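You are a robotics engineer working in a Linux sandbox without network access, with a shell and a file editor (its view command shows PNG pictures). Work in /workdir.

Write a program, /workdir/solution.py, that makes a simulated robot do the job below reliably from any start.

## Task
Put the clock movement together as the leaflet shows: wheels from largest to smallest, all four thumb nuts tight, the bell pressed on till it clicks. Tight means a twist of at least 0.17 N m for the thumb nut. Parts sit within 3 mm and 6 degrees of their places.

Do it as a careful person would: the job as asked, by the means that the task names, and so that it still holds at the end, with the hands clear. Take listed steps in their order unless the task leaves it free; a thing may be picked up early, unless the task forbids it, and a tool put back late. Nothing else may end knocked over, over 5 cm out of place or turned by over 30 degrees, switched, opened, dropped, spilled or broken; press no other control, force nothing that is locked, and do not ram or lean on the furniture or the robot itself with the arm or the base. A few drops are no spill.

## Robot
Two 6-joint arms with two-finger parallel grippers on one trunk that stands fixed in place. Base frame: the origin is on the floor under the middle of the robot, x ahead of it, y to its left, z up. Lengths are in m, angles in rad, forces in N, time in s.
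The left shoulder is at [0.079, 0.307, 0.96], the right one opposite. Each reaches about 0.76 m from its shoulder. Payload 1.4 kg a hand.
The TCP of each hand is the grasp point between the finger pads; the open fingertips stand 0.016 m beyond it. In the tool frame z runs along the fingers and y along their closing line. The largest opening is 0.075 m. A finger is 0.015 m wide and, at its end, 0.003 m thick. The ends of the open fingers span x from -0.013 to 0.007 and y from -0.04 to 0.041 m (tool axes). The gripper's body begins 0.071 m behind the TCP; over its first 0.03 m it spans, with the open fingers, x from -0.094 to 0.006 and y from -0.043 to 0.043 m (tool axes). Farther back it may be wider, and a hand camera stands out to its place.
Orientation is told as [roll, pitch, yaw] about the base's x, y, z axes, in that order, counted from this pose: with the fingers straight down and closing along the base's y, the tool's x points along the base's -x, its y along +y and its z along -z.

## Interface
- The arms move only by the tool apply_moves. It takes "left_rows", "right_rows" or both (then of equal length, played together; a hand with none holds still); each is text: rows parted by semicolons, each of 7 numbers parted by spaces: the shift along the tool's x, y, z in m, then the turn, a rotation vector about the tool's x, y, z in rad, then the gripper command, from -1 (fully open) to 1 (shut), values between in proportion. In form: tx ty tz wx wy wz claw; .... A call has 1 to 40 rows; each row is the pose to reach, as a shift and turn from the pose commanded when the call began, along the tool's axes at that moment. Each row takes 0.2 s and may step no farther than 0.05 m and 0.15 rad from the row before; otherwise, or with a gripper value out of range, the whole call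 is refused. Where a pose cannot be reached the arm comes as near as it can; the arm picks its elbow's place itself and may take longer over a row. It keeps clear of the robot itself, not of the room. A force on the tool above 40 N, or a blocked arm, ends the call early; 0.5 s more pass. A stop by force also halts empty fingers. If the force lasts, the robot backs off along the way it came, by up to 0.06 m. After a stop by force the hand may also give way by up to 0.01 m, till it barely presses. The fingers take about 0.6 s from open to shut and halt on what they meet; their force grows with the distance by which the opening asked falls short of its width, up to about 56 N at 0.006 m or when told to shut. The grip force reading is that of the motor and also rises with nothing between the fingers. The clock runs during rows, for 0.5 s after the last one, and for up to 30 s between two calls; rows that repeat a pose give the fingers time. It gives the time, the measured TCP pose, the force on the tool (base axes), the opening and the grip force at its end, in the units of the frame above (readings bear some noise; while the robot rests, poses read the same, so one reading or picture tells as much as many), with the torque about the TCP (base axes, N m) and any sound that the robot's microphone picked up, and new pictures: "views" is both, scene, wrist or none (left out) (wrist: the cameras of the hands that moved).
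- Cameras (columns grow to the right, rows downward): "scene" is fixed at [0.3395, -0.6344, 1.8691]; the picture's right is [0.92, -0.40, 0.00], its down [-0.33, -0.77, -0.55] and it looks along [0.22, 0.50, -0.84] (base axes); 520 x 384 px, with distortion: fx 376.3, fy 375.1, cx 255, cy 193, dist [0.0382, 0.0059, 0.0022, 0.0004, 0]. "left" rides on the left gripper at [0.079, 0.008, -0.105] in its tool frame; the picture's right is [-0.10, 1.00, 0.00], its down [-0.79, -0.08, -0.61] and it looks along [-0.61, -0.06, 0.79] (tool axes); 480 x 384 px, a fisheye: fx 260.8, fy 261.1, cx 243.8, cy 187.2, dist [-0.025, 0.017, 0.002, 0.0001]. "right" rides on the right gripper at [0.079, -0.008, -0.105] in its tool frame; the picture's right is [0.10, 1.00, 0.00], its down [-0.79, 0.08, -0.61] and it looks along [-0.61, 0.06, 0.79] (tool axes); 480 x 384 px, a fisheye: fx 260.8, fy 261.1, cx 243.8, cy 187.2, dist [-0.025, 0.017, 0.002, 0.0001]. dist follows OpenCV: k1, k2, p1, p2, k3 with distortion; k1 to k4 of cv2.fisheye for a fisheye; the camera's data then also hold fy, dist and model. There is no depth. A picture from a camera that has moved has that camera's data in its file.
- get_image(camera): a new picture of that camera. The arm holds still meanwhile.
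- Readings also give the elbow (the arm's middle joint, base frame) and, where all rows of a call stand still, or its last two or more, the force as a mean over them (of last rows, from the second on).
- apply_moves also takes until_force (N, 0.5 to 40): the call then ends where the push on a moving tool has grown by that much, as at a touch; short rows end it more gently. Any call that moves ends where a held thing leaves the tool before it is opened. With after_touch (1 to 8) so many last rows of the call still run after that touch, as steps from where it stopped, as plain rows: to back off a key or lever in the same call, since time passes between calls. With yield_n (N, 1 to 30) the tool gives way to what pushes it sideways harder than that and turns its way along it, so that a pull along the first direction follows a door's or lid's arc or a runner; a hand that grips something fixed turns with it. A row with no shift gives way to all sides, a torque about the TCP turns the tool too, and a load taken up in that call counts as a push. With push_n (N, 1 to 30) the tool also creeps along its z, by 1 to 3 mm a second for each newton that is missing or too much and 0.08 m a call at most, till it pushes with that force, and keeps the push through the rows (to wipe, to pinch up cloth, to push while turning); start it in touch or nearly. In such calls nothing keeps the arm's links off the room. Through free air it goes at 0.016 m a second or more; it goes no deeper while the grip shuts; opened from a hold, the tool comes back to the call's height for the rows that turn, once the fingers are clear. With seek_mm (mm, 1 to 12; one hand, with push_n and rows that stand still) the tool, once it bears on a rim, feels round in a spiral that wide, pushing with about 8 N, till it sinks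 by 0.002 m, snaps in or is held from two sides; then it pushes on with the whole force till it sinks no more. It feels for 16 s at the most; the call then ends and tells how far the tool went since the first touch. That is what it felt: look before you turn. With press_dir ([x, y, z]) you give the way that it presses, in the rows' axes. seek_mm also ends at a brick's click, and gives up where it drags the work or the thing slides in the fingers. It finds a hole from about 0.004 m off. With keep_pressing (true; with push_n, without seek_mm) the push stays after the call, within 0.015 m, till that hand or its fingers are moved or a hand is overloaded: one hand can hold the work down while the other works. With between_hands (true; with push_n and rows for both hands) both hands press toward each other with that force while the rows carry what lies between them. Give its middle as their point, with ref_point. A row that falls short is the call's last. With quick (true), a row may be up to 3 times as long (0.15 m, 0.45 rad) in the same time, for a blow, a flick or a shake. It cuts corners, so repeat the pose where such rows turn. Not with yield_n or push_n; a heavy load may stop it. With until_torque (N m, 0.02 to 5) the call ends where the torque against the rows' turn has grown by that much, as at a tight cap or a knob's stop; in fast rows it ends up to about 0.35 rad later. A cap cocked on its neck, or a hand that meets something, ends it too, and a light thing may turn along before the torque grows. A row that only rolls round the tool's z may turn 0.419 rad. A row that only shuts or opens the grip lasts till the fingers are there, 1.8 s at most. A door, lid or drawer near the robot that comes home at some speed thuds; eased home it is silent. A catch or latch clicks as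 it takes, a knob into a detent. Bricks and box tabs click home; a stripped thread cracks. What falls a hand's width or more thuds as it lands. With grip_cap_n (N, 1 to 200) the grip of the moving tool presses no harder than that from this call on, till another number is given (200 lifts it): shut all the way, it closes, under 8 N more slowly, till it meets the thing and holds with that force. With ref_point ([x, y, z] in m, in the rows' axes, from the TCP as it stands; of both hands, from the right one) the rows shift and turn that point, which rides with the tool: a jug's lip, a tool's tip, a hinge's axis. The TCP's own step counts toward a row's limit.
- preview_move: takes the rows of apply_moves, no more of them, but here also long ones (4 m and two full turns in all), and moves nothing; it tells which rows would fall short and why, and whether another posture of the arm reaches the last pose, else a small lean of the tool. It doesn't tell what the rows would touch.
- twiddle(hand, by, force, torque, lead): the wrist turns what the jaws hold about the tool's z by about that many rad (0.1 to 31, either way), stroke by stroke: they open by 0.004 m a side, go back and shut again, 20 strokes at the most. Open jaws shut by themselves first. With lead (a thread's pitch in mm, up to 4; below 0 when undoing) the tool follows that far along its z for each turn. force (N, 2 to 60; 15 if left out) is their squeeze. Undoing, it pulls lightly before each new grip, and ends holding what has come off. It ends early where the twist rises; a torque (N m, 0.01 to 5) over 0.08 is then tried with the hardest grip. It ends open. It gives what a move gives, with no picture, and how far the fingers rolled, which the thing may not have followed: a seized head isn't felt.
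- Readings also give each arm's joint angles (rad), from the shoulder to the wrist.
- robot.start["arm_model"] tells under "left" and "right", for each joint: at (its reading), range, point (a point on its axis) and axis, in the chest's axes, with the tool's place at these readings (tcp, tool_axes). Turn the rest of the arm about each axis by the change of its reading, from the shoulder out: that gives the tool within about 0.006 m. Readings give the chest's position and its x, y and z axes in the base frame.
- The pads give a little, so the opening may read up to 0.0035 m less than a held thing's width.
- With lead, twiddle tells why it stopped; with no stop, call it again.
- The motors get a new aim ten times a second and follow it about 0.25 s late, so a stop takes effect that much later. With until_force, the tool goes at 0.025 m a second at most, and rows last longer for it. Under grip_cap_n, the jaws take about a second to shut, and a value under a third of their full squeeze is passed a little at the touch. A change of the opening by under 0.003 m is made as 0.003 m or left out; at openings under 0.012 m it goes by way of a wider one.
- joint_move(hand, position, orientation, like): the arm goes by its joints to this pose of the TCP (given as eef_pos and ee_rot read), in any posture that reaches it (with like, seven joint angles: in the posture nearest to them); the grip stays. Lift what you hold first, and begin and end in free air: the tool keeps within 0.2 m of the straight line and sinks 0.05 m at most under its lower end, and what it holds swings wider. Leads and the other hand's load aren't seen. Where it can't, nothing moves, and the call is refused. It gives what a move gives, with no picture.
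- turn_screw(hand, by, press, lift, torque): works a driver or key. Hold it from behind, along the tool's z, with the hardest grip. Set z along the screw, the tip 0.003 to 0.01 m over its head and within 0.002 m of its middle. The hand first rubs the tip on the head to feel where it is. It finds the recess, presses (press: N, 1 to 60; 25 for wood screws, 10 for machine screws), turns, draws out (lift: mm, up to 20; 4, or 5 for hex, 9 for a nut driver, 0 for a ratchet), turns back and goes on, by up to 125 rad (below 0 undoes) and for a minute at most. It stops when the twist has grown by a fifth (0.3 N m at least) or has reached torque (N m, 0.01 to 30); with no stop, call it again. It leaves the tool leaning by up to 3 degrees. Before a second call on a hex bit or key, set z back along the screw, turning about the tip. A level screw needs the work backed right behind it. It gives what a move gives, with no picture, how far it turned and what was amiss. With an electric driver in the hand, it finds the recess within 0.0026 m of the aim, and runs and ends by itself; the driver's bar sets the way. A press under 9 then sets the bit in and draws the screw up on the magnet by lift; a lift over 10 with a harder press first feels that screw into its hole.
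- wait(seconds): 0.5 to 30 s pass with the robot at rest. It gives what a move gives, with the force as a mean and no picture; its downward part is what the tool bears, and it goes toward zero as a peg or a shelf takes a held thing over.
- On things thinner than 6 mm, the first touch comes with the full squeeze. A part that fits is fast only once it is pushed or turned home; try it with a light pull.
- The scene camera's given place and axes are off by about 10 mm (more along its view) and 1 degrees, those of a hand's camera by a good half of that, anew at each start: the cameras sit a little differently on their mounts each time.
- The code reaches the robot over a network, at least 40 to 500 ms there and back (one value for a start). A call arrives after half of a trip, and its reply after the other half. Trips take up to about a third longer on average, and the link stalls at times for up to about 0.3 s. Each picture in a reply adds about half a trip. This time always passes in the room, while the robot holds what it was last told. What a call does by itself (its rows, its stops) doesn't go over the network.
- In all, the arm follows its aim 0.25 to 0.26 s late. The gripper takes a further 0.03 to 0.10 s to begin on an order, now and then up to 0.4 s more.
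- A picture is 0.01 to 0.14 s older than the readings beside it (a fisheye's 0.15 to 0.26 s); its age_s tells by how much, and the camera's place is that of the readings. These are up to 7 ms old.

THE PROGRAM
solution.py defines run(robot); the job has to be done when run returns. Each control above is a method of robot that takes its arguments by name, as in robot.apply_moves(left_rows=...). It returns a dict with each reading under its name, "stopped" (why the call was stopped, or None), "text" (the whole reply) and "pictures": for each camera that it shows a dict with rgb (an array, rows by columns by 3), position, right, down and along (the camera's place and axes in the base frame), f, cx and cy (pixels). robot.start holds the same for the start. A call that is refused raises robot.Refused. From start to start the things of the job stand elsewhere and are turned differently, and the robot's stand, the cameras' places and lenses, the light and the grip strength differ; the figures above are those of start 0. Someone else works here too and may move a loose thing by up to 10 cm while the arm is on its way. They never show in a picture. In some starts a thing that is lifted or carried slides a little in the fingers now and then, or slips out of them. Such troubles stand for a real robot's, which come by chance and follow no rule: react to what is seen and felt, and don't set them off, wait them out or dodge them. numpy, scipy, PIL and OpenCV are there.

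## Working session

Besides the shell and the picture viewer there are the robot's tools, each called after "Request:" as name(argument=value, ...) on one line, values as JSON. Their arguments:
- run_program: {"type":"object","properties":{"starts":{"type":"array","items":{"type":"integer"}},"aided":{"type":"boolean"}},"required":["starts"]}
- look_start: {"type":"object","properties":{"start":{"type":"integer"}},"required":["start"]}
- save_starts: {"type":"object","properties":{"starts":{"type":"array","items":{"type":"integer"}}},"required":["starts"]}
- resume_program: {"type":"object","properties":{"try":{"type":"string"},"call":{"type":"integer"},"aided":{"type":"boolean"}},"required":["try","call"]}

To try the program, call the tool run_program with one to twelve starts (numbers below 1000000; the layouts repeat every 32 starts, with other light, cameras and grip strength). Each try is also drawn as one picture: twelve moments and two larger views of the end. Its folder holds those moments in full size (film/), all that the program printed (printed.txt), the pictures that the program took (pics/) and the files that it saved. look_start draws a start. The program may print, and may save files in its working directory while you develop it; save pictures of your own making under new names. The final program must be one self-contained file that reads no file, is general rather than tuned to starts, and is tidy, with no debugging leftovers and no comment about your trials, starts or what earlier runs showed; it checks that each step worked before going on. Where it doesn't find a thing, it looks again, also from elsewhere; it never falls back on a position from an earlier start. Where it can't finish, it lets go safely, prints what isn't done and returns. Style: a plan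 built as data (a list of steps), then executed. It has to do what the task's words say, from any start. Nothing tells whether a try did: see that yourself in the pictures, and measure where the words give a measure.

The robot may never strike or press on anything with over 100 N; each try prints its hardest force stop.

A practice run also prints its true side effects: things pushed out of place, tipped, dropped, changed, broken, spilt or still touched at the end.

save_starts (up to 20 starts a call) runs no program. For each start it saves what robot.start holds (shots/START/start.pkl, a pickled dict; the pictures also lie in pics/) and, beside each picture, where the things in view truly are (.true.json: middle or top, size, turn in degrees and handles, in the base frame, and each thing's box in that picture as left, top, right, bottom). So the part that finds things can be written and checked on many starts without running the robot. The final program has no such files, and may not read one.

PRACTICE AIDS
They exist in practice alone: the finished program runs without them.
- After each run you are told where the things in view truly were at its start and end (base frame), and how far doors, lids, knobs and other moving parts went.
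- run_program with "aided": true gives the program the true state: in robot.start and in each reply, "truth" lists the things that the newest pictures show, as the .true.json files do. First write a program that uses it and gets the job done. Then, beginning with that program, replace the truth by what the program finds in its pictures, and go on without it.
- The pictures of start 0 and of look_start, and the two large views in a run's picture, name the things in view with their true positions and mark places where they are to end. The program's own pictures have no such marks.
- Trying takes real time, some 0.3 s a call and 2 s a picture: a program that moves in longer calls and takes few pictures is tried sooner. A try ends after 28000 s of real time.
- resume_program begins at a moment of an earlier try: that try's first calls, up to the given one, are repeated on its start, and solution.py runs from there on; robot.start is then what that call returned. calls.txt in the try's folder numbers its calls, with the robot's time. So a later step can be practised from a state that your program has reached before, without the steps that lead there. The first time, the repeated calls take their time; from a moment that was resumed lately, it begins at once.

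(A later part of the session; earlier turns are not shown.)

```bash
cd /workdir; cat src/45_sight* src/50_arm* src/55_find*
```

```text
class Look:
    """One picture of one hand, used to update what is known."""

    def __init__(self, limb, things):
        self.limb, self.belief, self.things, self.joints = limb, limb.belief, things, limb.joints
        self.picture = limb.picture(limb.reply['pictures'][limb.side])
        self.fits, self.later = {}, None
        self.belief.loosen(limb.offsets, np.full(6, 0.03 * DEG))
        self.belief.reset(limb.play, np.eye(4), limb.PLAY)

    def __enter__(self):
        """Takes the limb back to where it was for this picture; the joints' play is found anew with each."""
        self.later, self.limb.joints = self.limb.joints, self.joints
        self.belief.reset(self.limb.play, np.eye(4), self.limb.PLAY)
        return self

    def __exit__(self, *_):
        self.limb.joints = self.later
        self.belief.reset(self.limb.play, np.eye(4), self.limb.PLAY)

    def screens(self, thing):
        """The other things that may stand between the camera and this one."""
        camera, far = self.limb.camera, self.distance(thing)
        return [(other.shape, inverse(camera) @ other.pose) for other in self.things
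                if other is not thing and other.known and self.distance(other) < far + 0.1
                and np.linalg.norm(other.place - thing.place) < 0.25]

    def distance(self, thing):
        return np.linalg.norm(thing.place - self.limb.camera[:3, 3])

    def shown(self, thing):
        """The share of the thing's edges that the picture should show."""
        if not thing.known or self.distance(thing) > thing.shape.range:
            return 0
        at = inverse(self.limb.camera) @ thing.pose
        return self.picture.trace(thing.shape, at, self.screens(thing))[-1].sum() / thing.shape.weight.sum() * (at[2, 3] > 0.02)

    def try_fit(self, thing, doubt=None):
        expected, covariance = self.belief.expect(*self.limb.question(thing))
        if doubt is not None:
            covariance = covariance + (np.diag(doubt ** 2) if doubt.ndim == 1 else doubt)
        fit = self.picture.fit(thing.shape, expected, covariance, self.screens(thing))
        vague = math.sqrt(covariance[0, 0] + covariance[1, 1]) > 4 * MM
        fit.good = fit.score > thing.shape.needs + 0.07 * vague and fit.shown > thing.shape.share * (1 + vague)
        return fit

    def see(self, thing, doubt=None):
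        """Finds the thing where it is expected or, failing that, within the doubt; tells whether it did."""
        self.fits.pop(thing, None)
        if self.shown(thing) < thing.shape.share:
            return False
        fit = self.try_fit(thing)
        if doubt is not None and fit.score < thing.shape.needs + 0.15:
            other = self.try_fit(thing, doubt)
            if other.good and other.score > fit.score + 0.06:
                fit = other
                self.belief.loosen(thing.local, doubt)
                if not thing.shape.round:
                    self.belief.loosen(self.limb.offsets, np.full(6, 0.5 * DEG))
        self.fits[thing] = fit
        if fit.good:
            self.belief.absorb(*self.limb.question(thing), fit)
        return fit.good


# ---------------------------------------------------------------- moving an arm

PINCH = np.array([-1.5, 0, 11.5]) * MM


def pinching(place, heading, tilt):
    """The tool pose that has the spot between the fingertips at this place."""
    return hand_pose(place, heading, tilt) @ pose(-PINCH)


def between(a, b, part):
    turn = Rotation.from_matrix(b[:3, :3] @ a[:3, :3].T).as_rotvec()
    return pose(a[:3, 3] + (b[:3, 3] - a[:3, 3]) * part, spin(turn * part) @ a[:3, :3])


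def straight(a, b, stride=0.02):
    step = step_between(a, b)
    count = max(1, math.ceil(np.linalg.norm(step[:3]) / stride), math.ceil(np.linalg.norm(step[3:]) / 0.13))
    return [between(a, b, (k + 1) / count) for k in range(count)]


class Arm(Limb):
    """Moves are lists of joint angles as the robot reads them; tool poses are true ones."""
    TREMOR = np.array([11, 25, -25, 20, 20, 20]) / 1000
    WRIST_TREMOR = np.array([0, 0, 0, 17, 19, 17]) / 1000

    def __init__(self, robot, belief, side):
        super().__init__(belief, side, robot.start)
        self.robot, self.claw, self.held, self.parked, self.synced = robot, -1.0, None, False, False
        self.aim, self.sag, self.sag_gain = self.joints, np.zeros(6), 1.0

    @property
    def force(self):
        return np.array(self.reply[self.side + '_contact_force'])

    @property
    def aimed(self):
        """Where the present aim would take the tool in free air."""
        return self.pose_at(self.aim - self.sag)

    def distance_to(self, place):
        return np.linalg.norm((place - SHOULDER[self.side])[:2])

    def heading_to(self, place):
        return math.atan2(place[1] - SHOULDER[self.side][1], place[0] - SHOULDER[self.side][0])

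    def pose_at(self, joints):
        return tool_pose(self.side, joints + self.offsets.value) @ self.play.value

    def joints_at(self, tool):
        return joints_for(self.side, tool @ inverse(self.play.value))[0] - self.offsets.value

    def aim_at(self, tool):
        return self.joints_at(tool) + self.sag

    def room(self, tool):
        """By how much the pose is within reach, in rad of the joint that is nearest to its end."""
        joints, spare = joints_for(self.side, tool)
        read = joints - self.offsets.value
        return min((read - JOINT_LOW).min(), (JOINT_HIGH - read).min(), read[2] - 0.58, spare * 30)

    def set_opening(self, opening):
        self.claw = float(np.clip(1 - opening / 0.0375, -1, 1))

    def send(self, aims, look=False, **options):
        """Plays the aims in as many calls as it takes; tells whether they ran to their end."""
        while aims:
            part, aims, start = aims[:40], aims[40:], tool_pose(self.side, self.aim)
            steps = [step_between(start, tool_pose(self.side, aim)) for aim in part]
            rows = ';'.join(' '.join(f'{value:.6f}' for value in (*step, self.claw)) for step in steps)
            views = 'wrist' if look and not aims else 'none'
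            self.read(self.robot.apply_moves(**{self.side + '_rows': rows}, views=views, **options))
            self.aim, self.parked = part[-1], False
            if self.reply['stopped']:
                self.aim, self.sag_gain, self.synced = self.joints + self.sag, 1.0, False
                return False
        return True

    def move(self, aims, look=False, **options):
        if not self.send(aims, look, **options):
            raise Trouble(f'the {self.side} arm was stopped ({self.reply["stopped"]})')

    def pause(self, rows, look=False):
        self.move([self.aim] * rows, look)

    def sync(self):
        """In free air: after a stop the robot's own aim is unknown, and a move by the joints sets it anew."""
        tool = tool_pose(self.side, self.joints + self.sag)
        self.aim, self.sag_gain = self.joints + self.sag, 1.0
        self.read(self.robot.joint_move(hand=self.side, position=list(tool[:3, 3]), like=self.reply[self.side + '_joint angles'],
                                        orientation=list(Rotation.from_matrix(tool[:3, :3] @ DOWN).as_euler('xyz'))))
        self.synced = True

    def sweep(self, start, end, stride=0.035):
        count = 1
        while True:
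            aims = [start + (end - start) * k / count for k in range(count + 1)]
            tools = [tool_pose(self.side, aim) for aim in aims]
            steps = np.array([step_between(a, b) for a, b in zip(tools, tools[1:])])
            excess = max(np.linalg.norm(steps[:, :3], axis=1).max() / stride, np.linalg.norm(steps[:, 3:], axis=1).max() / 0.12)
            if excess <= 1:
                return aims[1:]
            count = max(count + 1, int(count * excess))

    def through(self, tools, stride=0.035):
        """Aims that lead from the present one through these poses."""
        aims = [self.aim]
        for tool in tools:
            aims += self.sweep(aims[-1], self.aim_at(tool), stride)
        return aims[1:]

    def line(self, tool, stride=0.02):
        return self.through(straight(self.aimed, tool, stride))

    def raised(self, tool, height):
        """The pose lifted to a height, and drawn toward the shoulder as far as the reach asks."""
        tool = shifted(tool, UP * max(0, height - tool[2, 3]))
        inward = unit((SHOULDER[self.side] - tool[:3, 3]) * [1, 1, 0])
        for _ in range(60):
            if self.joints_at(tool)[2] > 0.66:
                break
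            tool = shifted(tool, inward * 0.003)
        return tool

    def lift(self, by, look=False):
        self.sag_gain = 1.0
        self.move(self.line(self.raised(self.pose, self.pose[2, 3] + by), 0.008), look)

    @staticmethod
    def tremor(aim, size, count=8):
        """A fading tremor frees the joints from their friction, so that they come to rest on their aim."""
        return [aim + size * (1 - k / count) * (-1) ** k for k in range(count + 1)]

    def settle(self, aims, look=True):
        self.move(aims + self.tremor(aims[-1], self.TREMOR), look)
        self.sag = self.sag + self.sag_gain * (self.aim - self.joints - self.sag)
        self.sag_gain = max(0.35, self.sag_gain / 2)

    def trim(self, change, look=False):
        """Turns the wrist's joints by a little while friction holds the others."""
        aim = np.r_[self.aim[:3], (self.joints + self.sag + change)[3:]]
        self.move(self.tremor(aim, self.WRIST_TREMOR, 6), look)

    def nod(self, angle, look=False):
        """Lowers the tool by the shoulder alone: on that arc the other joints' friction cannot lead it astray."""
        aims = self.sweep(self.aim, self.aim + [0, angle, 0, 0, 0, 0], 0.003)
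        self.move(aims + aims[-1:] * 2, look)


# ---------------------------------------------------------------- finding the things

class Finder:
    """The things on the bench, and how they are found in pictures."""

    def __init__(self):
        self.belief, self.things = Filter(), []
        self.chest, self.tray, self.rest = self.add('chest', CHEST), self.add('board', TRAY), self.add('plate rest', REST)
        self.plate, self.front = self.add('back plate', BACK_PLATE), self.add('front plate', FRONT_PLATE)
        self.wheels = [self.add(*wheel) for wheel in zip(('spring barrel', 'large wheel', 'middle wheel', 'small wheel'), WHEELS)]
        self.pillars, self.nuts = ([self.add(name, shape) for _ in STUDS] for name, shape in (('pillar', PILLAR), ('thumb nut', NUT)))
        self.bell = self.add('bell', BELL)

    def add(self, name, shape):
        self.things.append(Thing(self.belief, name, shape))
        return self.things[-1]

    def evidence(self, thing, looks, most=3):
        """Fits the thing in the pictures that show it best, and sums up by how much they speak for it."""
        ranks, total = [], 0
        for look in looks:
            with look:
                shown = look.shown(thing)
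                ranks.append(shown / look.distance(thing) * (shown > 2 * thing.shape.share))
        for rank, look in sorted(zip(ranks, looks), key=lambda pair: -pair[0])[:most]:
            with look:
                if rank > 0 and (look.see(thing) or thing in look.fits):
                    fit = look.fits[thing]
                    total += min(fit.score - thing.shape.needs, fit.good)
            if total < -0.15:
                break
        return total

    def settle_on(self, thing, guesses, sigma, looks, least=0.12):
        """Of the guessed poses keeps the one that the pictures bear out best, if any."""
        start, results = self.belief.state(), []
        for guess in guesses:
            thing.put(None, guess, sigma)
            results.append((self.evidence(thing, looks), self.belief.state()))
            self.belief.restore(start)
        best, state = max(results + [(least, start)], key=lambda result: result[0])
        self.belief.restore(state)
        thing.known = best > least
        return thing.known

    def could_stand(self, thing, at):
        """Whether the pose is before the chest and outside the other things."""
        if self.chest.known and not 0.01 < -carried(inverse(self.chest.pose), at[:3, 3])[0] < 0.4:
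            return False
        body = np.array([at[:3, 3] + UP * z for z in (0.012, 0.02)])
        return all(other.shape.distance(carried(inverse(other.pose), body)).min() > 0.008 for other in self.things
                   if other.known and other is not thing and other not in (self.chest, self.tray, self.rest))

    def spots(self, thing, looks):
        """Poses on the bench at which something like the thing shows, the likeliest first."""
        found = []
        for look in looks:
            with look:
                camera = look.limb.camera
                middle = (camera[:3, 3] + unit(camera[:3, 2] * [1, 1, 0]) * 0.12) * [1, 1, 0] + UP * BENCH
                found += look.picture.scan(camera, thing.shape, middle, 0.24, 14 if thing.shape.round else 2)
        spots = []
        for _, at in sorted(found, key=lambda pair: -pair[0]):
            if self.could_stand(thing, at) and all(np.linalg.norm(at[:3, 3] - other[:3, 3]) > 0.02 for other in spots):
                spots.append(at)
        return spots

    def find_chest(self, looks):
        guesses = [upright(x, y, BENCH) for x in np.arange(0.55, 0.87, 0.05) for y in (-0.15, -0.09, -0.03)]
        return self.settle_on(self.chest, guesses, spread(15, 1, 0.1, 1), looks)

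    def find(self, thing, looks):
        """Looks for a thing that stands on the bench."""
        thing.known = False
        guesses = self.spots(thing, looks)[:8 if thing.shape.round else 4]
        sigma = spread(4, 0.5, 0.3, 0.01) if thing.shape.round else spread(10, 0.5, 0.2, 4)
        if thing is self.plate:
            guesses += [guess @ upright(0, 0, 0, math.pi) for guess in guesses]
        if thing is self.front:
            guesses, sigma = [shifted(guess, UP * REST_HEIGHT * MM / 2) for guess in guesses], spread(10, 5, 3, 4)
        return self.settle_on(thing, guesses, sigma, looks)

    def find_on_tray(self, looks):
        """Finds which way round the board lies, with the wheels and the pillars on its pegs."""
        start, results = self.belief.state(), []
        for way in (1, -1):
            for thing, (x, y) in zip(self.wheels + self.pillars, WHEEL_PEGS + PILLAR_PEGS):
                thing.put(self.tray, pose(np.array([x * way, y * way, BAIZE]) * MM), spread(1.2, 0.5, 0.3, 0.01))
            results.append((sum(self.evidence(thing, looks, 1) for thing in self.wheels + self.pillars), self.belief.state()))
            self.belief.restore(start)
        self.belief.restore(max(results, key=lambda result: result[0])[1])

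    @staticmethod
    def compare(things, looks):
        for look in looks:
            with look:
                for thing in things:
                    look.see(thing)
```

```bash
cd /workdir; cat src/60_bench* dev/xlib.py dev/xlog.py dev/x9.py dev/build.sh dev/mk.sh dev/par.sh
```

```text
# ---------------------------------------------------------------- getting about over the bench, and looking

TRAVEL = 0.93
WIDE_OPEN = 0.075


class Bench(Finder):
    def __init__(self, robot):
        super().__init__()
        self.robot = robot
        self.left, self.right = self.arms = [Arm(robot, self.belief, side) for side in SHOULDER]

    @staticmethod
    def arm_points(arm, tool, opening):
        """Points on the hand and on the motor that stands out from the wrist."""
        joints = joints_for(arm.side, tool)[0]
        motor = carried(tool, -LINKS[5]) + spin(UP * joints[0]) @ spin((0, joints[1:4].sum(), 0)) @ [-0.036, 0, 0]
        return np.vstack([carried(tool, hand_points(round(opening, 3))), motor + [[0.045, 0, 0], [0.032, 0.032, 0], [0.032, -0.032, 0]]])

    def clearance(self, arm, tool, opening, but=()):
        """How far a hand in this pose keeps from the things, and (with some allowance) from the bench and the chest."""
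        points = self.arm_points(arm, tool, opening)
        gaps = [points[:, 2].min() - BENCH + 0.003]
        for thing in self.things:
            if thing.known and thing not in but and not isinstance(thing.bearer, Arm):
                near = points[points[:, 2] < BENCH + 0.13] if thing is not self.chest else points
                if len(near):
                    gaps.append(thing.shape.distance(carried(inverse(thing.pose), near)).min() - 0.006 * (thing is self.chest))
        return min(gaps)

    def off_the_chest(self, arm, tool):
        """The pose, drawn back so far that the arm and its load pass the knobs."""
        points = self.arm_points(arm, tool, WIDE_OPEN)
        if arm.held:
            points = np.vstack([points, carried(tool @ arm.held.local.value, arm.held.shape.points)])
        depth = carried(inverse(self.chest.pose), points)[:, 0].max() + Drawers.KNOB_LENGTH * MM + 0.02 if self.chest.known else 0
        return shifted(tool, [-max(0, depth), 0, 0])

    def route(self, arm, tool, height=TRAVEL):
        """Aims that go up to a height, across, and down to the pose; the other arm is sent out of the way first."""
        for other in self.arms:
            if other is not arm and not other.parked:
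                self.park(other)
        return self.way(arm, tool, height)

    def way(self, arm, tool, height):
        first, last = (arm.joints_at(arm.raised(end, height)) for end in (arm.aimed, tool))
        across = [arm.raised(arm.pose_at(joints), height) for joints in [first] + arm.sweep(first, last, 0.03)]
        return arm.through([self.off_the_chest(arm, via) for via in across] + [tool], 0.04)

    def park(self, arm):
        side = np.sign(SHOULDER[arm.side][1])
        arm.move(self.way(arm, hand_pose((0.25, 0.45 * side, 0.98), 0.6 * side, 0.1), TRAVEL + 0.02))
        arm.parked = True

    def vantage(self, arm, spot, height, turn):
        """The most upright pose at this height from which the hand's camera has a clear view of the spot."""
        for tilt in np.arange(4, 46, 2) * DEG:
            tool = hand_pose(UP * height, arm.heading_to(spot) + turn, tilt)
            camera = tool @ arm.mount.value
            sight = camera[:3, :3] @ [0, -0.25, 1]
            tool = shifted(tool, spot - camera[:3, 3] - sight * (spot[2] - camera[2, 3]) / sight[2])
            if arm.room(tool) > 0.08 and np.allclose(self.off_the_chest(arm, tool), tool):
                return tool
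        return None

    def glance(self, arm):
        if arm.side not in arm.reply.get('pictures', {}):
            arm.reply['pictures'] = self.robot.get_image(camera=arm.side)['pictures']
        return Look(arm, self.things)

    def view(self, arm, spot, height=TRAVEL, turn=0.0):
        """Goes to look at the spot; gives the picture in a list, which is empty where there is no vantage."""
        tool = self.vantage(arm, spot, height, turn)
        if tool is None:
            return []
        if not arm.held:
            arm.set_opening(WIDE_OPEN)
        aims = self.route(arm, tool, min(height, TRAVEL))
        arm.move(aims + aims[-1:] * 2, True)
        return [self.glance(arm)]

    def calibrate(self):
        """Sets each arm's aim and finds its camera's place on the hand."""
        for arm in self.arms:
            arm.sync()
            if not any(arm.fit_mount(self.robot.get_image(camera=arm.side)['pictures'][arm.side]) for _ in range(3)):
                print(f'The {arm.side} fingers are hard to make out; going by the given place of that camera.')

    def survey_chest(self):
        looks = []
        for heading in (0.25, 0.0, 0.5):
            for arm in self.arms:
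                way = -heading * np.sign(SHOULDER[arm.side][1])
                place = SHOULDER[arm.side] + [0.25 * math.cos(way), 0.25 * math.sin(way), 0.02]
                aims = self.way(arm, hand_pose(place, way, 25 * DEG), TRAVEL)
                arm.move(aims + aims[-1:] * 2, True)
                looks.append(self.glance(arm))
            if self.find_chest(looks):
                return looks
        raise Trouble('the chest of drawers was not found')

    def sweep_views(self, turn):
        """Pictures of the whole bench, each taken by the nearer hand."""
        looks = []
        for arm, ys in ((self.left, np.arange(0.4, -0.01, -0.1)), (self.right, np.arange(0.05, -0.56, -0.1))):
            for k, y in enumerate(ys):
                depth = (0.1, 0.22)[(k + (turn != 0)) % 2]
                looks += self.view(arm, np.array([self.chest.place[0] - depth, y, BENCH]), TRAVEL, turn)
        return looks

    def find_unknown(self, looks):
        large = [self.tray, self.front, self.plate, self.rest]
        for thing in large:
            if not thing.known and self.find(thing, looks) and thing is self.tray and not self.pillars[0].known:
                self.find_on_tray(looks)
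        self.compare(large + [self.chest], looks)
        for thing in [self.bell] + self.nuts + self.wheels + self.pillars:
            if not thing.known:
                self.find(thing, looks)

    def survey(self):
        looks = self.survey_chest()
        for turn in (0, 0.4, -0.4):
            looks += self.sweep_views(turn)
            self.find_unknown(looks)
            if all(thing.known for thing in self.things if thing is not self.rest):
                return
        if not self.plate.known:
            raise Trouble('the back plate was not found')


import pickle,time
np.set_printoptions(precision=2,suppress=True,linewidth=200)
class Log:
    def __init__(s,robot):
        s.r=robot;s.start=robot.start;s.Refused=robot.Refused;s.log=[('start',{},robot.start)];s.label=None;s.T=robot.start.get('truth',[])
    def __getattr__(s,n):
        f=getattr(s.r,n)
        def g(**k):
            out=f(**k);s.log.append((n,dict(k,tag=(s.label,)),out))
            if out.get('truth'): s.T=out['truth']
            return out
        return g
    def save(s): pickle.dump(s.log,open('log.pkl','wb'))
SH={'clock back plate':BACK_PLATE,'clock front plate':FRONT_PLATE,'copper bell':BELL,'thumb nut':NUT,'blued pillar':PILLAR,'spring barrel':WHEELS[0],'large wheel':WHEELS[1],'middle wheel':WHEELS[2],'small wheel':WHEELS[3]}
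LOGF=open('log.txt','w')
def say(*a): print(*a,file=LOGF,flush=True)
def slide(h,along=1.,across=.3,turn=1.5,side=.1,yaw=.01,ax=None):
    C=np.diag(spread(side,along,side,yaw)**2)
    y=ax;x=np.cross(y,UP)
    for v in (np.r_[x*across*MM,0,0,0],np.r_[np.cross(y,-UP*h),y]*turn*DEG): C=C+np.outer(v,v)
    return C
class X:
    def __init__(s,robot,home=True):
        s.r=r=Log(robot);s.B=B=Filter()
        for h in SHOULDER:
            if h not in r.start.get('pictures',{}): r.start.setdefault('pictures',{})[h]=r.get_image(camera=h)['pictures'][h]
        s.arms={h:Arm(r,B,h) for h in SHOULDER};s.L,s.R=s.arms['left'],s.arms['right'];s.things=[];s.n=0;s.fits={}
        for A in (s.L,s.R):
            say('mount',A.fit_mount(r.start['pictures'][A.side]));A.held=None;home and s.home(A,True)
        TT=[t for t in r.get_image(camera='scene')['truth']+r.start.get('truth',[]) if t['name'] in SH]
        for t in TT:
            if not any(th.name==t['name'] and np.linalg.norm(th.place[:2]-t['centre'][:2])<.01 for th in s.things):
                th=Thing(B,t['name'],SH[t['name']]);th.put(None,upright(*t['centre'][:2],t['foot_top_z'][0],t['yaw']*DEG),spread(2,.3,.1,.001 if th.shape.round else 1));s.things.append(th)
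        P=[p for p in s.get('blued pillar') if p.place[2]<.775];s.plate=s.get('clock back plate')[0]
        for th in s.things:
            loc=inverse(s.plate.pose)@th.pose
            if th is not s.plate and loc[2,3]>.025:
                at=min(STUDS+PINS+[(0,0)],key=lambda a:np.linalg.norm(np.array(a)*MM-loc[:2,3]));th.put(s.plate,upright(at[0]*MM,at[1]*MM,loc[2,3],0 if th.shape.round else round(yaw_of(loc)/math.pi)*math.pi),spread(.5,.5,.3,.01 if th.shape.round else .3))
        if len(P)==4:
            s.tray=tr=Thing(B,'tray',TRAY);c=np.mean([p.place for p in P],0);tr.put(None,upright(c[0],c[1],BENCH,yaw_of(P[0].pose))@pose((.001,.0376,0)),spread(2,.2,.1,1));s.things.append(tr)
    def get(s,n): return [t for t in s.things if t.name==n]
    def home(s,A,jm=False):
        sg=1 if A.side=='left' else -1;T=hand_pose((.25,.45*sg,.98),.6*sg,.1)
        if jm:
            A.read(s.r.joint_move(hand=A.side,position=list(T[:3,3]),orientation=list(Rotation.from_matrix(T[:3,:3]@DOWN).as_euler('xyz'))));A.aim=joints_for(A.side,T)[0]
        else: A.send(A.route(T,.95))
    def clearance(s,tool,opening,skip=()):
        P=carried(tool,hand_points(opening));d=P[:,2].min()-BENCH+.003
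        for t in s.things:
            if t not in skip and not isinstance(t.bearer,Arm) and np.linalg.norm(t.place-tool[:3,3])<.3: d=min(d,t.shape.distance(carried(inverse(t.pose),P)).min())
        return d
    def best(s,A,p,ups,tilt,opening,skip,hds=None):
        out=[]
        for hd in (A.heading_to(p)+np.arange(-90,91,15)*DEG if hds is None else hds):
            rm=min(A.room(pinching(p+UP*u,hd,tilt)) for u in ups)
            if rm>.07:
                c=s.clearance(pinching(p,hd,tilt),opening,skip);out.append((min(c/MM,7)-abs(wrapped(hd-A.heading_to(p)))*1.5,hd,c))
        return max(out) if out else None
    def choose(s,A,th,h,goal,top,width,yaw=None):
        C=[]
        for t in np.arange(8,50,3)*DEG:
            if yaw is not None:
                for hd in A.heading_to(th.place)+np.arange(-90,91,6)*DEG:
                    h2=A.heading_to(goal)+wrapped(hd+yaw-yaw_of(th.pose)-A.heading_to(goal),math.pi);a=s.best(A,th.place+UP*h,(0,.04),t,width+.02,[th],[hd]);b=a and s.best(A,goal+UP*h,(0,top+.016),t,width+.009,[th],[h2])
                    if b: C.append((a[0]+b[0]-t/DEG*.15,t,a[1],b[1],a[2],b[2]))
                continue
            a=s.best(A,th.place+UP*h,(0,.04),t,width+.02,[th]);b=a and s.best(A,goal+UP*h,(0,top+.016),t,width+.009,[th])
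            if b: C.append((a[0]+b[0]-t/DEG*.15,t,a[1],b[1],a[2],b[2]))
            if len(C)>3: break
        return max(C) if C else None
    def look(s,A,first=(),doubt=None,absorb=True):
        if A.side not in A.reply.get('pictures',{}): A.reply['pictures']=s.r.get_image(camera=A.side)['pictures']
        lk=Look(A,A.reply['pictures'][A.side],s.things);s.n=len(s.r.log)-1
        for th in sorted(s.things,key=lambda t:(t.shape.round,t not in first,-lk.shown(t))):
            if th is A.held:
                f=lk.fits[th]=lk.try_fit(th);C=slide(th.h,2,.5,3,.3,.01 if th.shape.round else 2,th.local.value[1,:3]);E,C0=s.B.expect(*A.question(th));g=lk.picture.fit(th.shape,E,C0+C,lk.screens(th));d=step_between(E,g.pose)
                say('  held %.2f %.2f'%(f.score,g.score),'foot',th.pose[:3,:3]@d[:3]/MM,'turn',d[3:]@th.local.value[1,:3]/DEG)
                if absorb=='all' or g.score>f.score+.1:
                    if absorb!='all': say('  MOVED IN HAND')
                    s.B.loosen(th.local,C if absorb!='all' else C/4);s.B.absorb(*A.question(th),g)
            else: lk.see(th,doubt if th in first and doubt is not None else (None if th.shape.round else spread(6,3,1.5,3)))
        say('  look',s.n,' '.join(f'{t.name[0]}{t.name.split()[-1][0]}{t.name[6:7]}:{f.score:.2f}' for t,f in lk.fits.items()),'play',step_between(np.eye(4),A.play.value)[:3]/MM)
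        s.fits[s.n]=[f.detail for f in lk.fits.values()]
        return lk
    def settle(s,A,T,height=None,look=True):
        A.settle(A.route(T,height) if height else A.line(T),look);s.report(A,T,'settle')
    def report(s,A,T,what):
        o=A.reply;extra={k:v for k,v in o.items() if not k.startswith(('left_','right_','left joints','right joints','chest','text','time','pictures','truth','stopped'))}
        say(what,len(s.r.log)-1,'err',(A.pose[:3,3]-T[:3,3])/MM,'lag',((A.aim-A.joints)*1000).round(),'F',o[A.side+'_contact_force'],'M',o[A.side+'_ft_torque'],'open',o[A.side+'_opening'],o[A.side+'_grasp_force'],(o['stopped'] or '')[:90],extra or '')
    def truth(s,name,near=None):
        L=[t for t in s.r.T if t['name']==name]
        if near is not None: L.sort(key=lambda t:np.linalg.norm(np.array(t['centre'])-near))
        return [(t['centre'],t['yaw'],t['tilt'],t['foot_top_z']) for t in L[:1]]
    def tilt(s,A,pts,dyaw=0,lo=5):
        for t in np.arange(lo,55)*DEG:
            if all(A.room(pinching(p,A.heading_to(p)+dyaw,t))>.06 for p in pts): return t
    def calibrate(s,A,things):
        for th in things:
            for dy,z in ((0,.17),(-.6,.13),(.6,.13)):
                p=th.place*[1,1,0]+UP*(z+BENCH+(.04 if th is s.plate else 0));t=s.tilt(A,[p],dy,10)
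                if t is None or t>.7: continue
                h=A.heading_to(p)+dy;p=p-np.array([math.cos(h),math.sin(h),0])*(z*math.tan(t+.2)-.05);t=s.tilt(A,[p],dy,10)
                s.settle(A,pinching(p,h,t),.93);s.look(A,[th])
        say('offsets',A.offsets.value/DEG)
    def pick(s,A,th,h,width,tilt,hd,cap=200):
        G=lambda up:pinching(th.place+UP*(h+up),hd,tilt);A.set_opening(width+.02)
        s.settle(A,G(.035),.93);s.look(A,[th],spread(4,.3,.1,.01))
        s.settle(A,G(.007));s.look(A,[th],spread(2,.3,.1,.01))
        for i in range(3):
            s.settle(A,G(0));s.look(A,[th]);e=(A.pose[:3,3]-G(0)[:3,3])/MM
            if np.hypot(*e[:2])<1.6 and abs(e[2])<2: break
        A.claw=1;A.send([A.aim]*6,True,grip_cap_n=cap);s.report(A,G(0),'grip')
        was=th.pose;loc=inverse(A.pose)@th.pose;say('in hand',carried(loc,UP*h)/MM,loc[:3,2])
        ax=unit(loc[:3,2]*[1,0,1]);x=unit(loc[:3,0]-ax*(loc[:3,0]@ax));Rm=np.c_[x,np.cross(ax,x),ax];p=carried(loc,UP*h)*[1,0,1]
        th.put(A,pose(p-ax*h,Rm),spread(.5,.5,.7,.01 if th.shape.round else 1));th.h=h;A.held=th;s.look(A,[th],absorb='all')
        A.sag_gain=1;A.send(A.line(shifted(A.pose,UP*.05),.008),True);s.report(A,A.pose,'lift')
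        if A.opening<.003:
            A.held=None;th.put(None,was,spread(3,.3,.1,.01 if th.shape.round else 5));say('SLIPPED',s.truth(th.name,th.place));return s.pick(A,th,h,width,tilt,hd,cap)
        s.look(A,[th],absorb='all');say('in hand',carried(th.local.value,UP*h)/MM,th.local.value[:3,2],'est',carried(th.pose,UP*th.shape.points[:,2].max()/2)/MM,s.truth(th.name,th.place))
    def holding(s,A,th,place,hd,yaw=None):
        loc=th.local.value;ax=loc[:3,2];T=hand_pose((0,0,0),hd,math.atan2(-ax[0],-ax[2]));v=T[:3,:3]@ax;T=pose(axes=spin(np.cross(v,UP)))@T
        if yaw is not None: T=upright(0,0,0,wrapped(yaw-yaw_of(T@loc),math.pi))@T
        return shifted(T,place-(T@loc)[:3,3])
    def landing(s,A,th,q,z):
        q=q.copy()
        for _ in range(3):
            P=A.pose_at(q)@th.local.value;r=np.linalg.norm(P[:2,3]-SHOULDER[A.side][:2])-.02;q[1]+=(P[2,3]-z)/r
        return A.pose_at(q)@th.local.value,q[1]
    def miss(s,A,th,q,goal):
        P=s.landing(A,th,q,goal[2,3])[0];return np.r_[P[:2,3]-goal[:2,3],0 if th.shape.round else wrapped(yaw_of(P)-yaw_of(goal),math.pi)*.07]
    def thread(s,A,th,seat,top,hd,offsets=((0,0),(0,0),(1.8,0),(-1.8,0),(0,1.5),(0,-1.5),(3.5,0),(-3.5,0)),catch=.003,lower=True):
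        Rh=spin(UP*hd);yaw=lambda:None if th.shape.round else yaw_of(seat())
        for n,off in enumerate(offsets):
            goal=lambda:shifted(seat(),UP*top+Rh@[off[0]*MM,off[1]*MM,0])
            def hover():
                q=A.joints_at(s.holding(A,th,goal()[:3,3],hd,yaw()));q[1]=s.landing(A,th,q,goal()[2,3]+.010)[1];return A.pose_at(q)
            if n==0: s.settle(A,shifted(hover(),UP*.008),.95);s.look(A,[th])
            for i in range(4):
                s.settle(A,hover());s.look(A,[th]);e=s.miss(A,th,A.joints,goal());say('  miss',e/MM,'height',(th.place-goal()[:3,3])[2]/MM)
                if np.linalg.norm(e)<.003 and th.place[2]-goal()[2,3]>.004: break
            for k in range(2):
                if np.linalg.norm(e)<.0006: break
                for i in range(4):
                    J=np.array([(s.miss(A,th,A.joints+d,goal())-e)/1e-3 for d in np.eye(6)[3:]*1e-3]).T
                    d=-np.linalg.solve(J.T@J+np.diag([1e-5,1e-5,1e-2 if th.shape.round else 1e-5]),J.T@e);A.trim(np.r_[0,0,0,d]);e=s.miss(A,th,A.joints,goal());say('  trim',d*1000,'->',e/MM)
                    if np.linalg.norm(e)<.0005: break
                s.look(A,[th]);e=s.miss(A,th,A.joints,goal());say('  seen',e/MM)
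            s.f0=f0=A.force[2];q0=A.joints.copy();a0=A.aim.copy();need=s.landing(A,th,A.joints,goal()[2,3]-.001)[1]-A.joints[1];A.nod(need+.008);still=0
            for i in range(10):
                dz=(th.place-goal()[:3,3])/MM;say('  nod',Rh.T@dz,'dq',((A.joints-q0)*1000).round(),'lag2 %.0f'%((A.aim-A.joints-A.sag)[1]*1000),'dF %.1f'%(A.force[2]-f0))
                if dz[2]<-catch/MM-2 or still>=3 or A.force[2]-f0>6: break
                A.nod(.006);still=still+1 if (th.place-goal()[:3,3])[2]/MM>dz[2]-.7 else 0
            s.look(A,[th]);dz=Rh.T@(th.place-shifted(seat(),UP*top)[:3,3])/MM;ok=dz[2]<-catch/MM
            say('TRY',th.name[:6],n,off,'aimed',Rh.T[:2,:2]@e[:2]/MM,'end',dz,'IN' if ok else 'OUT','dF %.1f'%(A.force[2]-f0),[t[2:] for t in s.truth(th.name,th.place)])
            if not lower: return True
            if ok: break
            A.send(A.sweep(A.aim,a0-[0,.015,0,0,0,0]))
        else: return False
        A.send(A.line(s.holding(A,th,seat()[:3,3]-UP*.007,hd,yaw()),.004)+[],False)
        for i in range(4):
            s.report(A,s.holding(A,th,seat()[:3,3],hd,yaw()),'lower')
            if A.force[2]-f0>4: break
            A.send(A.line(shifted(A.pose_at(A.aim-A.sag),-UP*.004),.004)*2)
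        s.look(A,[th]);say('DOWN',th.name[:6],Rh.T@(th.place-seat()[:3,3])/MM,s.truth(th.name,th.place))
        return True
    def let_go(s,A,th,bearer,local,width,up=.055):
        A.set_opening(width+.009);A.send([A.aim]*3);A.held=None;A.sag_gain=1;A.sag=A.sag*0
        if not th.shape.round and abs(wrapped(yaw_of(th.pose)-yaw_of(bearer.pose@local)))>1.6: local=local@upright(0,0,0,math.pi)
        th.put(bearer,local,spread(.5,1,.5,.01 if th.shape.round else .5));s.B.loosen(s.plate.local,spread(.5,0,0,.3));s.report(A,A.pose,'open')
        A.send(A.line(A.raised(A.pose,A.pose[2,3]+up),.008),True);s.look(A,[th]);say('SEAT',th.name[:6],step_between(local,th.local.value)[:3]/MM,s.truth(th.name,th.place),s.truth('clock back plate'))
    def mount(s,A,th,h,width,at,top):
        local=pose(np.array(at)*MM);seat=lambda:s.plate.pose@local;c=s.choose(A,th,h,seat()[:3,3],top,width,None if th.shape.round else yaw_of(seat()));say('=====',th.name,c and np.array(c)/[1,DEG,DEG,DEG,MM,MM])
        if c is None: return False
        s.pick(A,th,h,width,c[1],c[2])
        if not s.thread(A,th,seat,top,c[3]): return False
        s.let_go(A,th,s.plate,local,width);return True
    def save(s): s.r.save();pickle.dump(s.fits,open('fits.pkl','wb'))
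import pickle,time
np.set_printoptions(precision=1,suppress=True,linewidth=220)
LOGF=open('log.txt','w')
def say(*a): print(*a,file=LOGF,flush=True)
class Log:
    def __init__(s,robot):
        s.r=robot;s.start=robot.start;s.Refused=robot.Refused;s.log=[('start',{},robot.start)];s.T=robot.start.get('truth',[]);s.fits={}
    def __getattr__(s,n):
        f=getattr(s.r,n)
        def g(**k):
            out=f(**k);s.log.append((n,k,out))
            if out.get('truth'): s.T=out['truth']
            if out.get('stopped') or out.get('heard'): say('  !!',len(s.log)-1,n,out.get('stopped'),out.get('heard'))
            return out
        return g
    def save(s): pickle.dump(s.log,open('log.pkl','wb'));pickle.dump(s.fits,open('fits.pkl','wb'))
def run(robot):
    r=Log(robot);W=Bench(r)
    try:
        W.calibrate();looks=W.survey_chest();say('chest',W.chest.place);looks+=W.sweep_views(0);W.park(W.right)
    finally: r.save()
#!/bin/bash
cd /workdir/src; cat [0-9]*.py > ../dev/core.py
#!/bin/bash
cd /workdir/dev; ./build.sh; cat core.py xlog.py "$@" > ../solution.py
#!/bin/bash
# par.sh script args... : splits args over two processes
export OMP_NUM_THREADS=1 OPENBLAS_NUM_THREADS=1; s=$1; shift; a=();b=();i=0
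for x in "$@"; do if ((i++%2)); then b+=($x); else a+=($x); fi; done
python $s "${a[@]}" > ../tmp/a.txt 2>&1 & python $s "${b[@]}" > ../tmp/b.txt 2>&1; wait; cat ../tmp/a.txt ../tmp/b.txt
```

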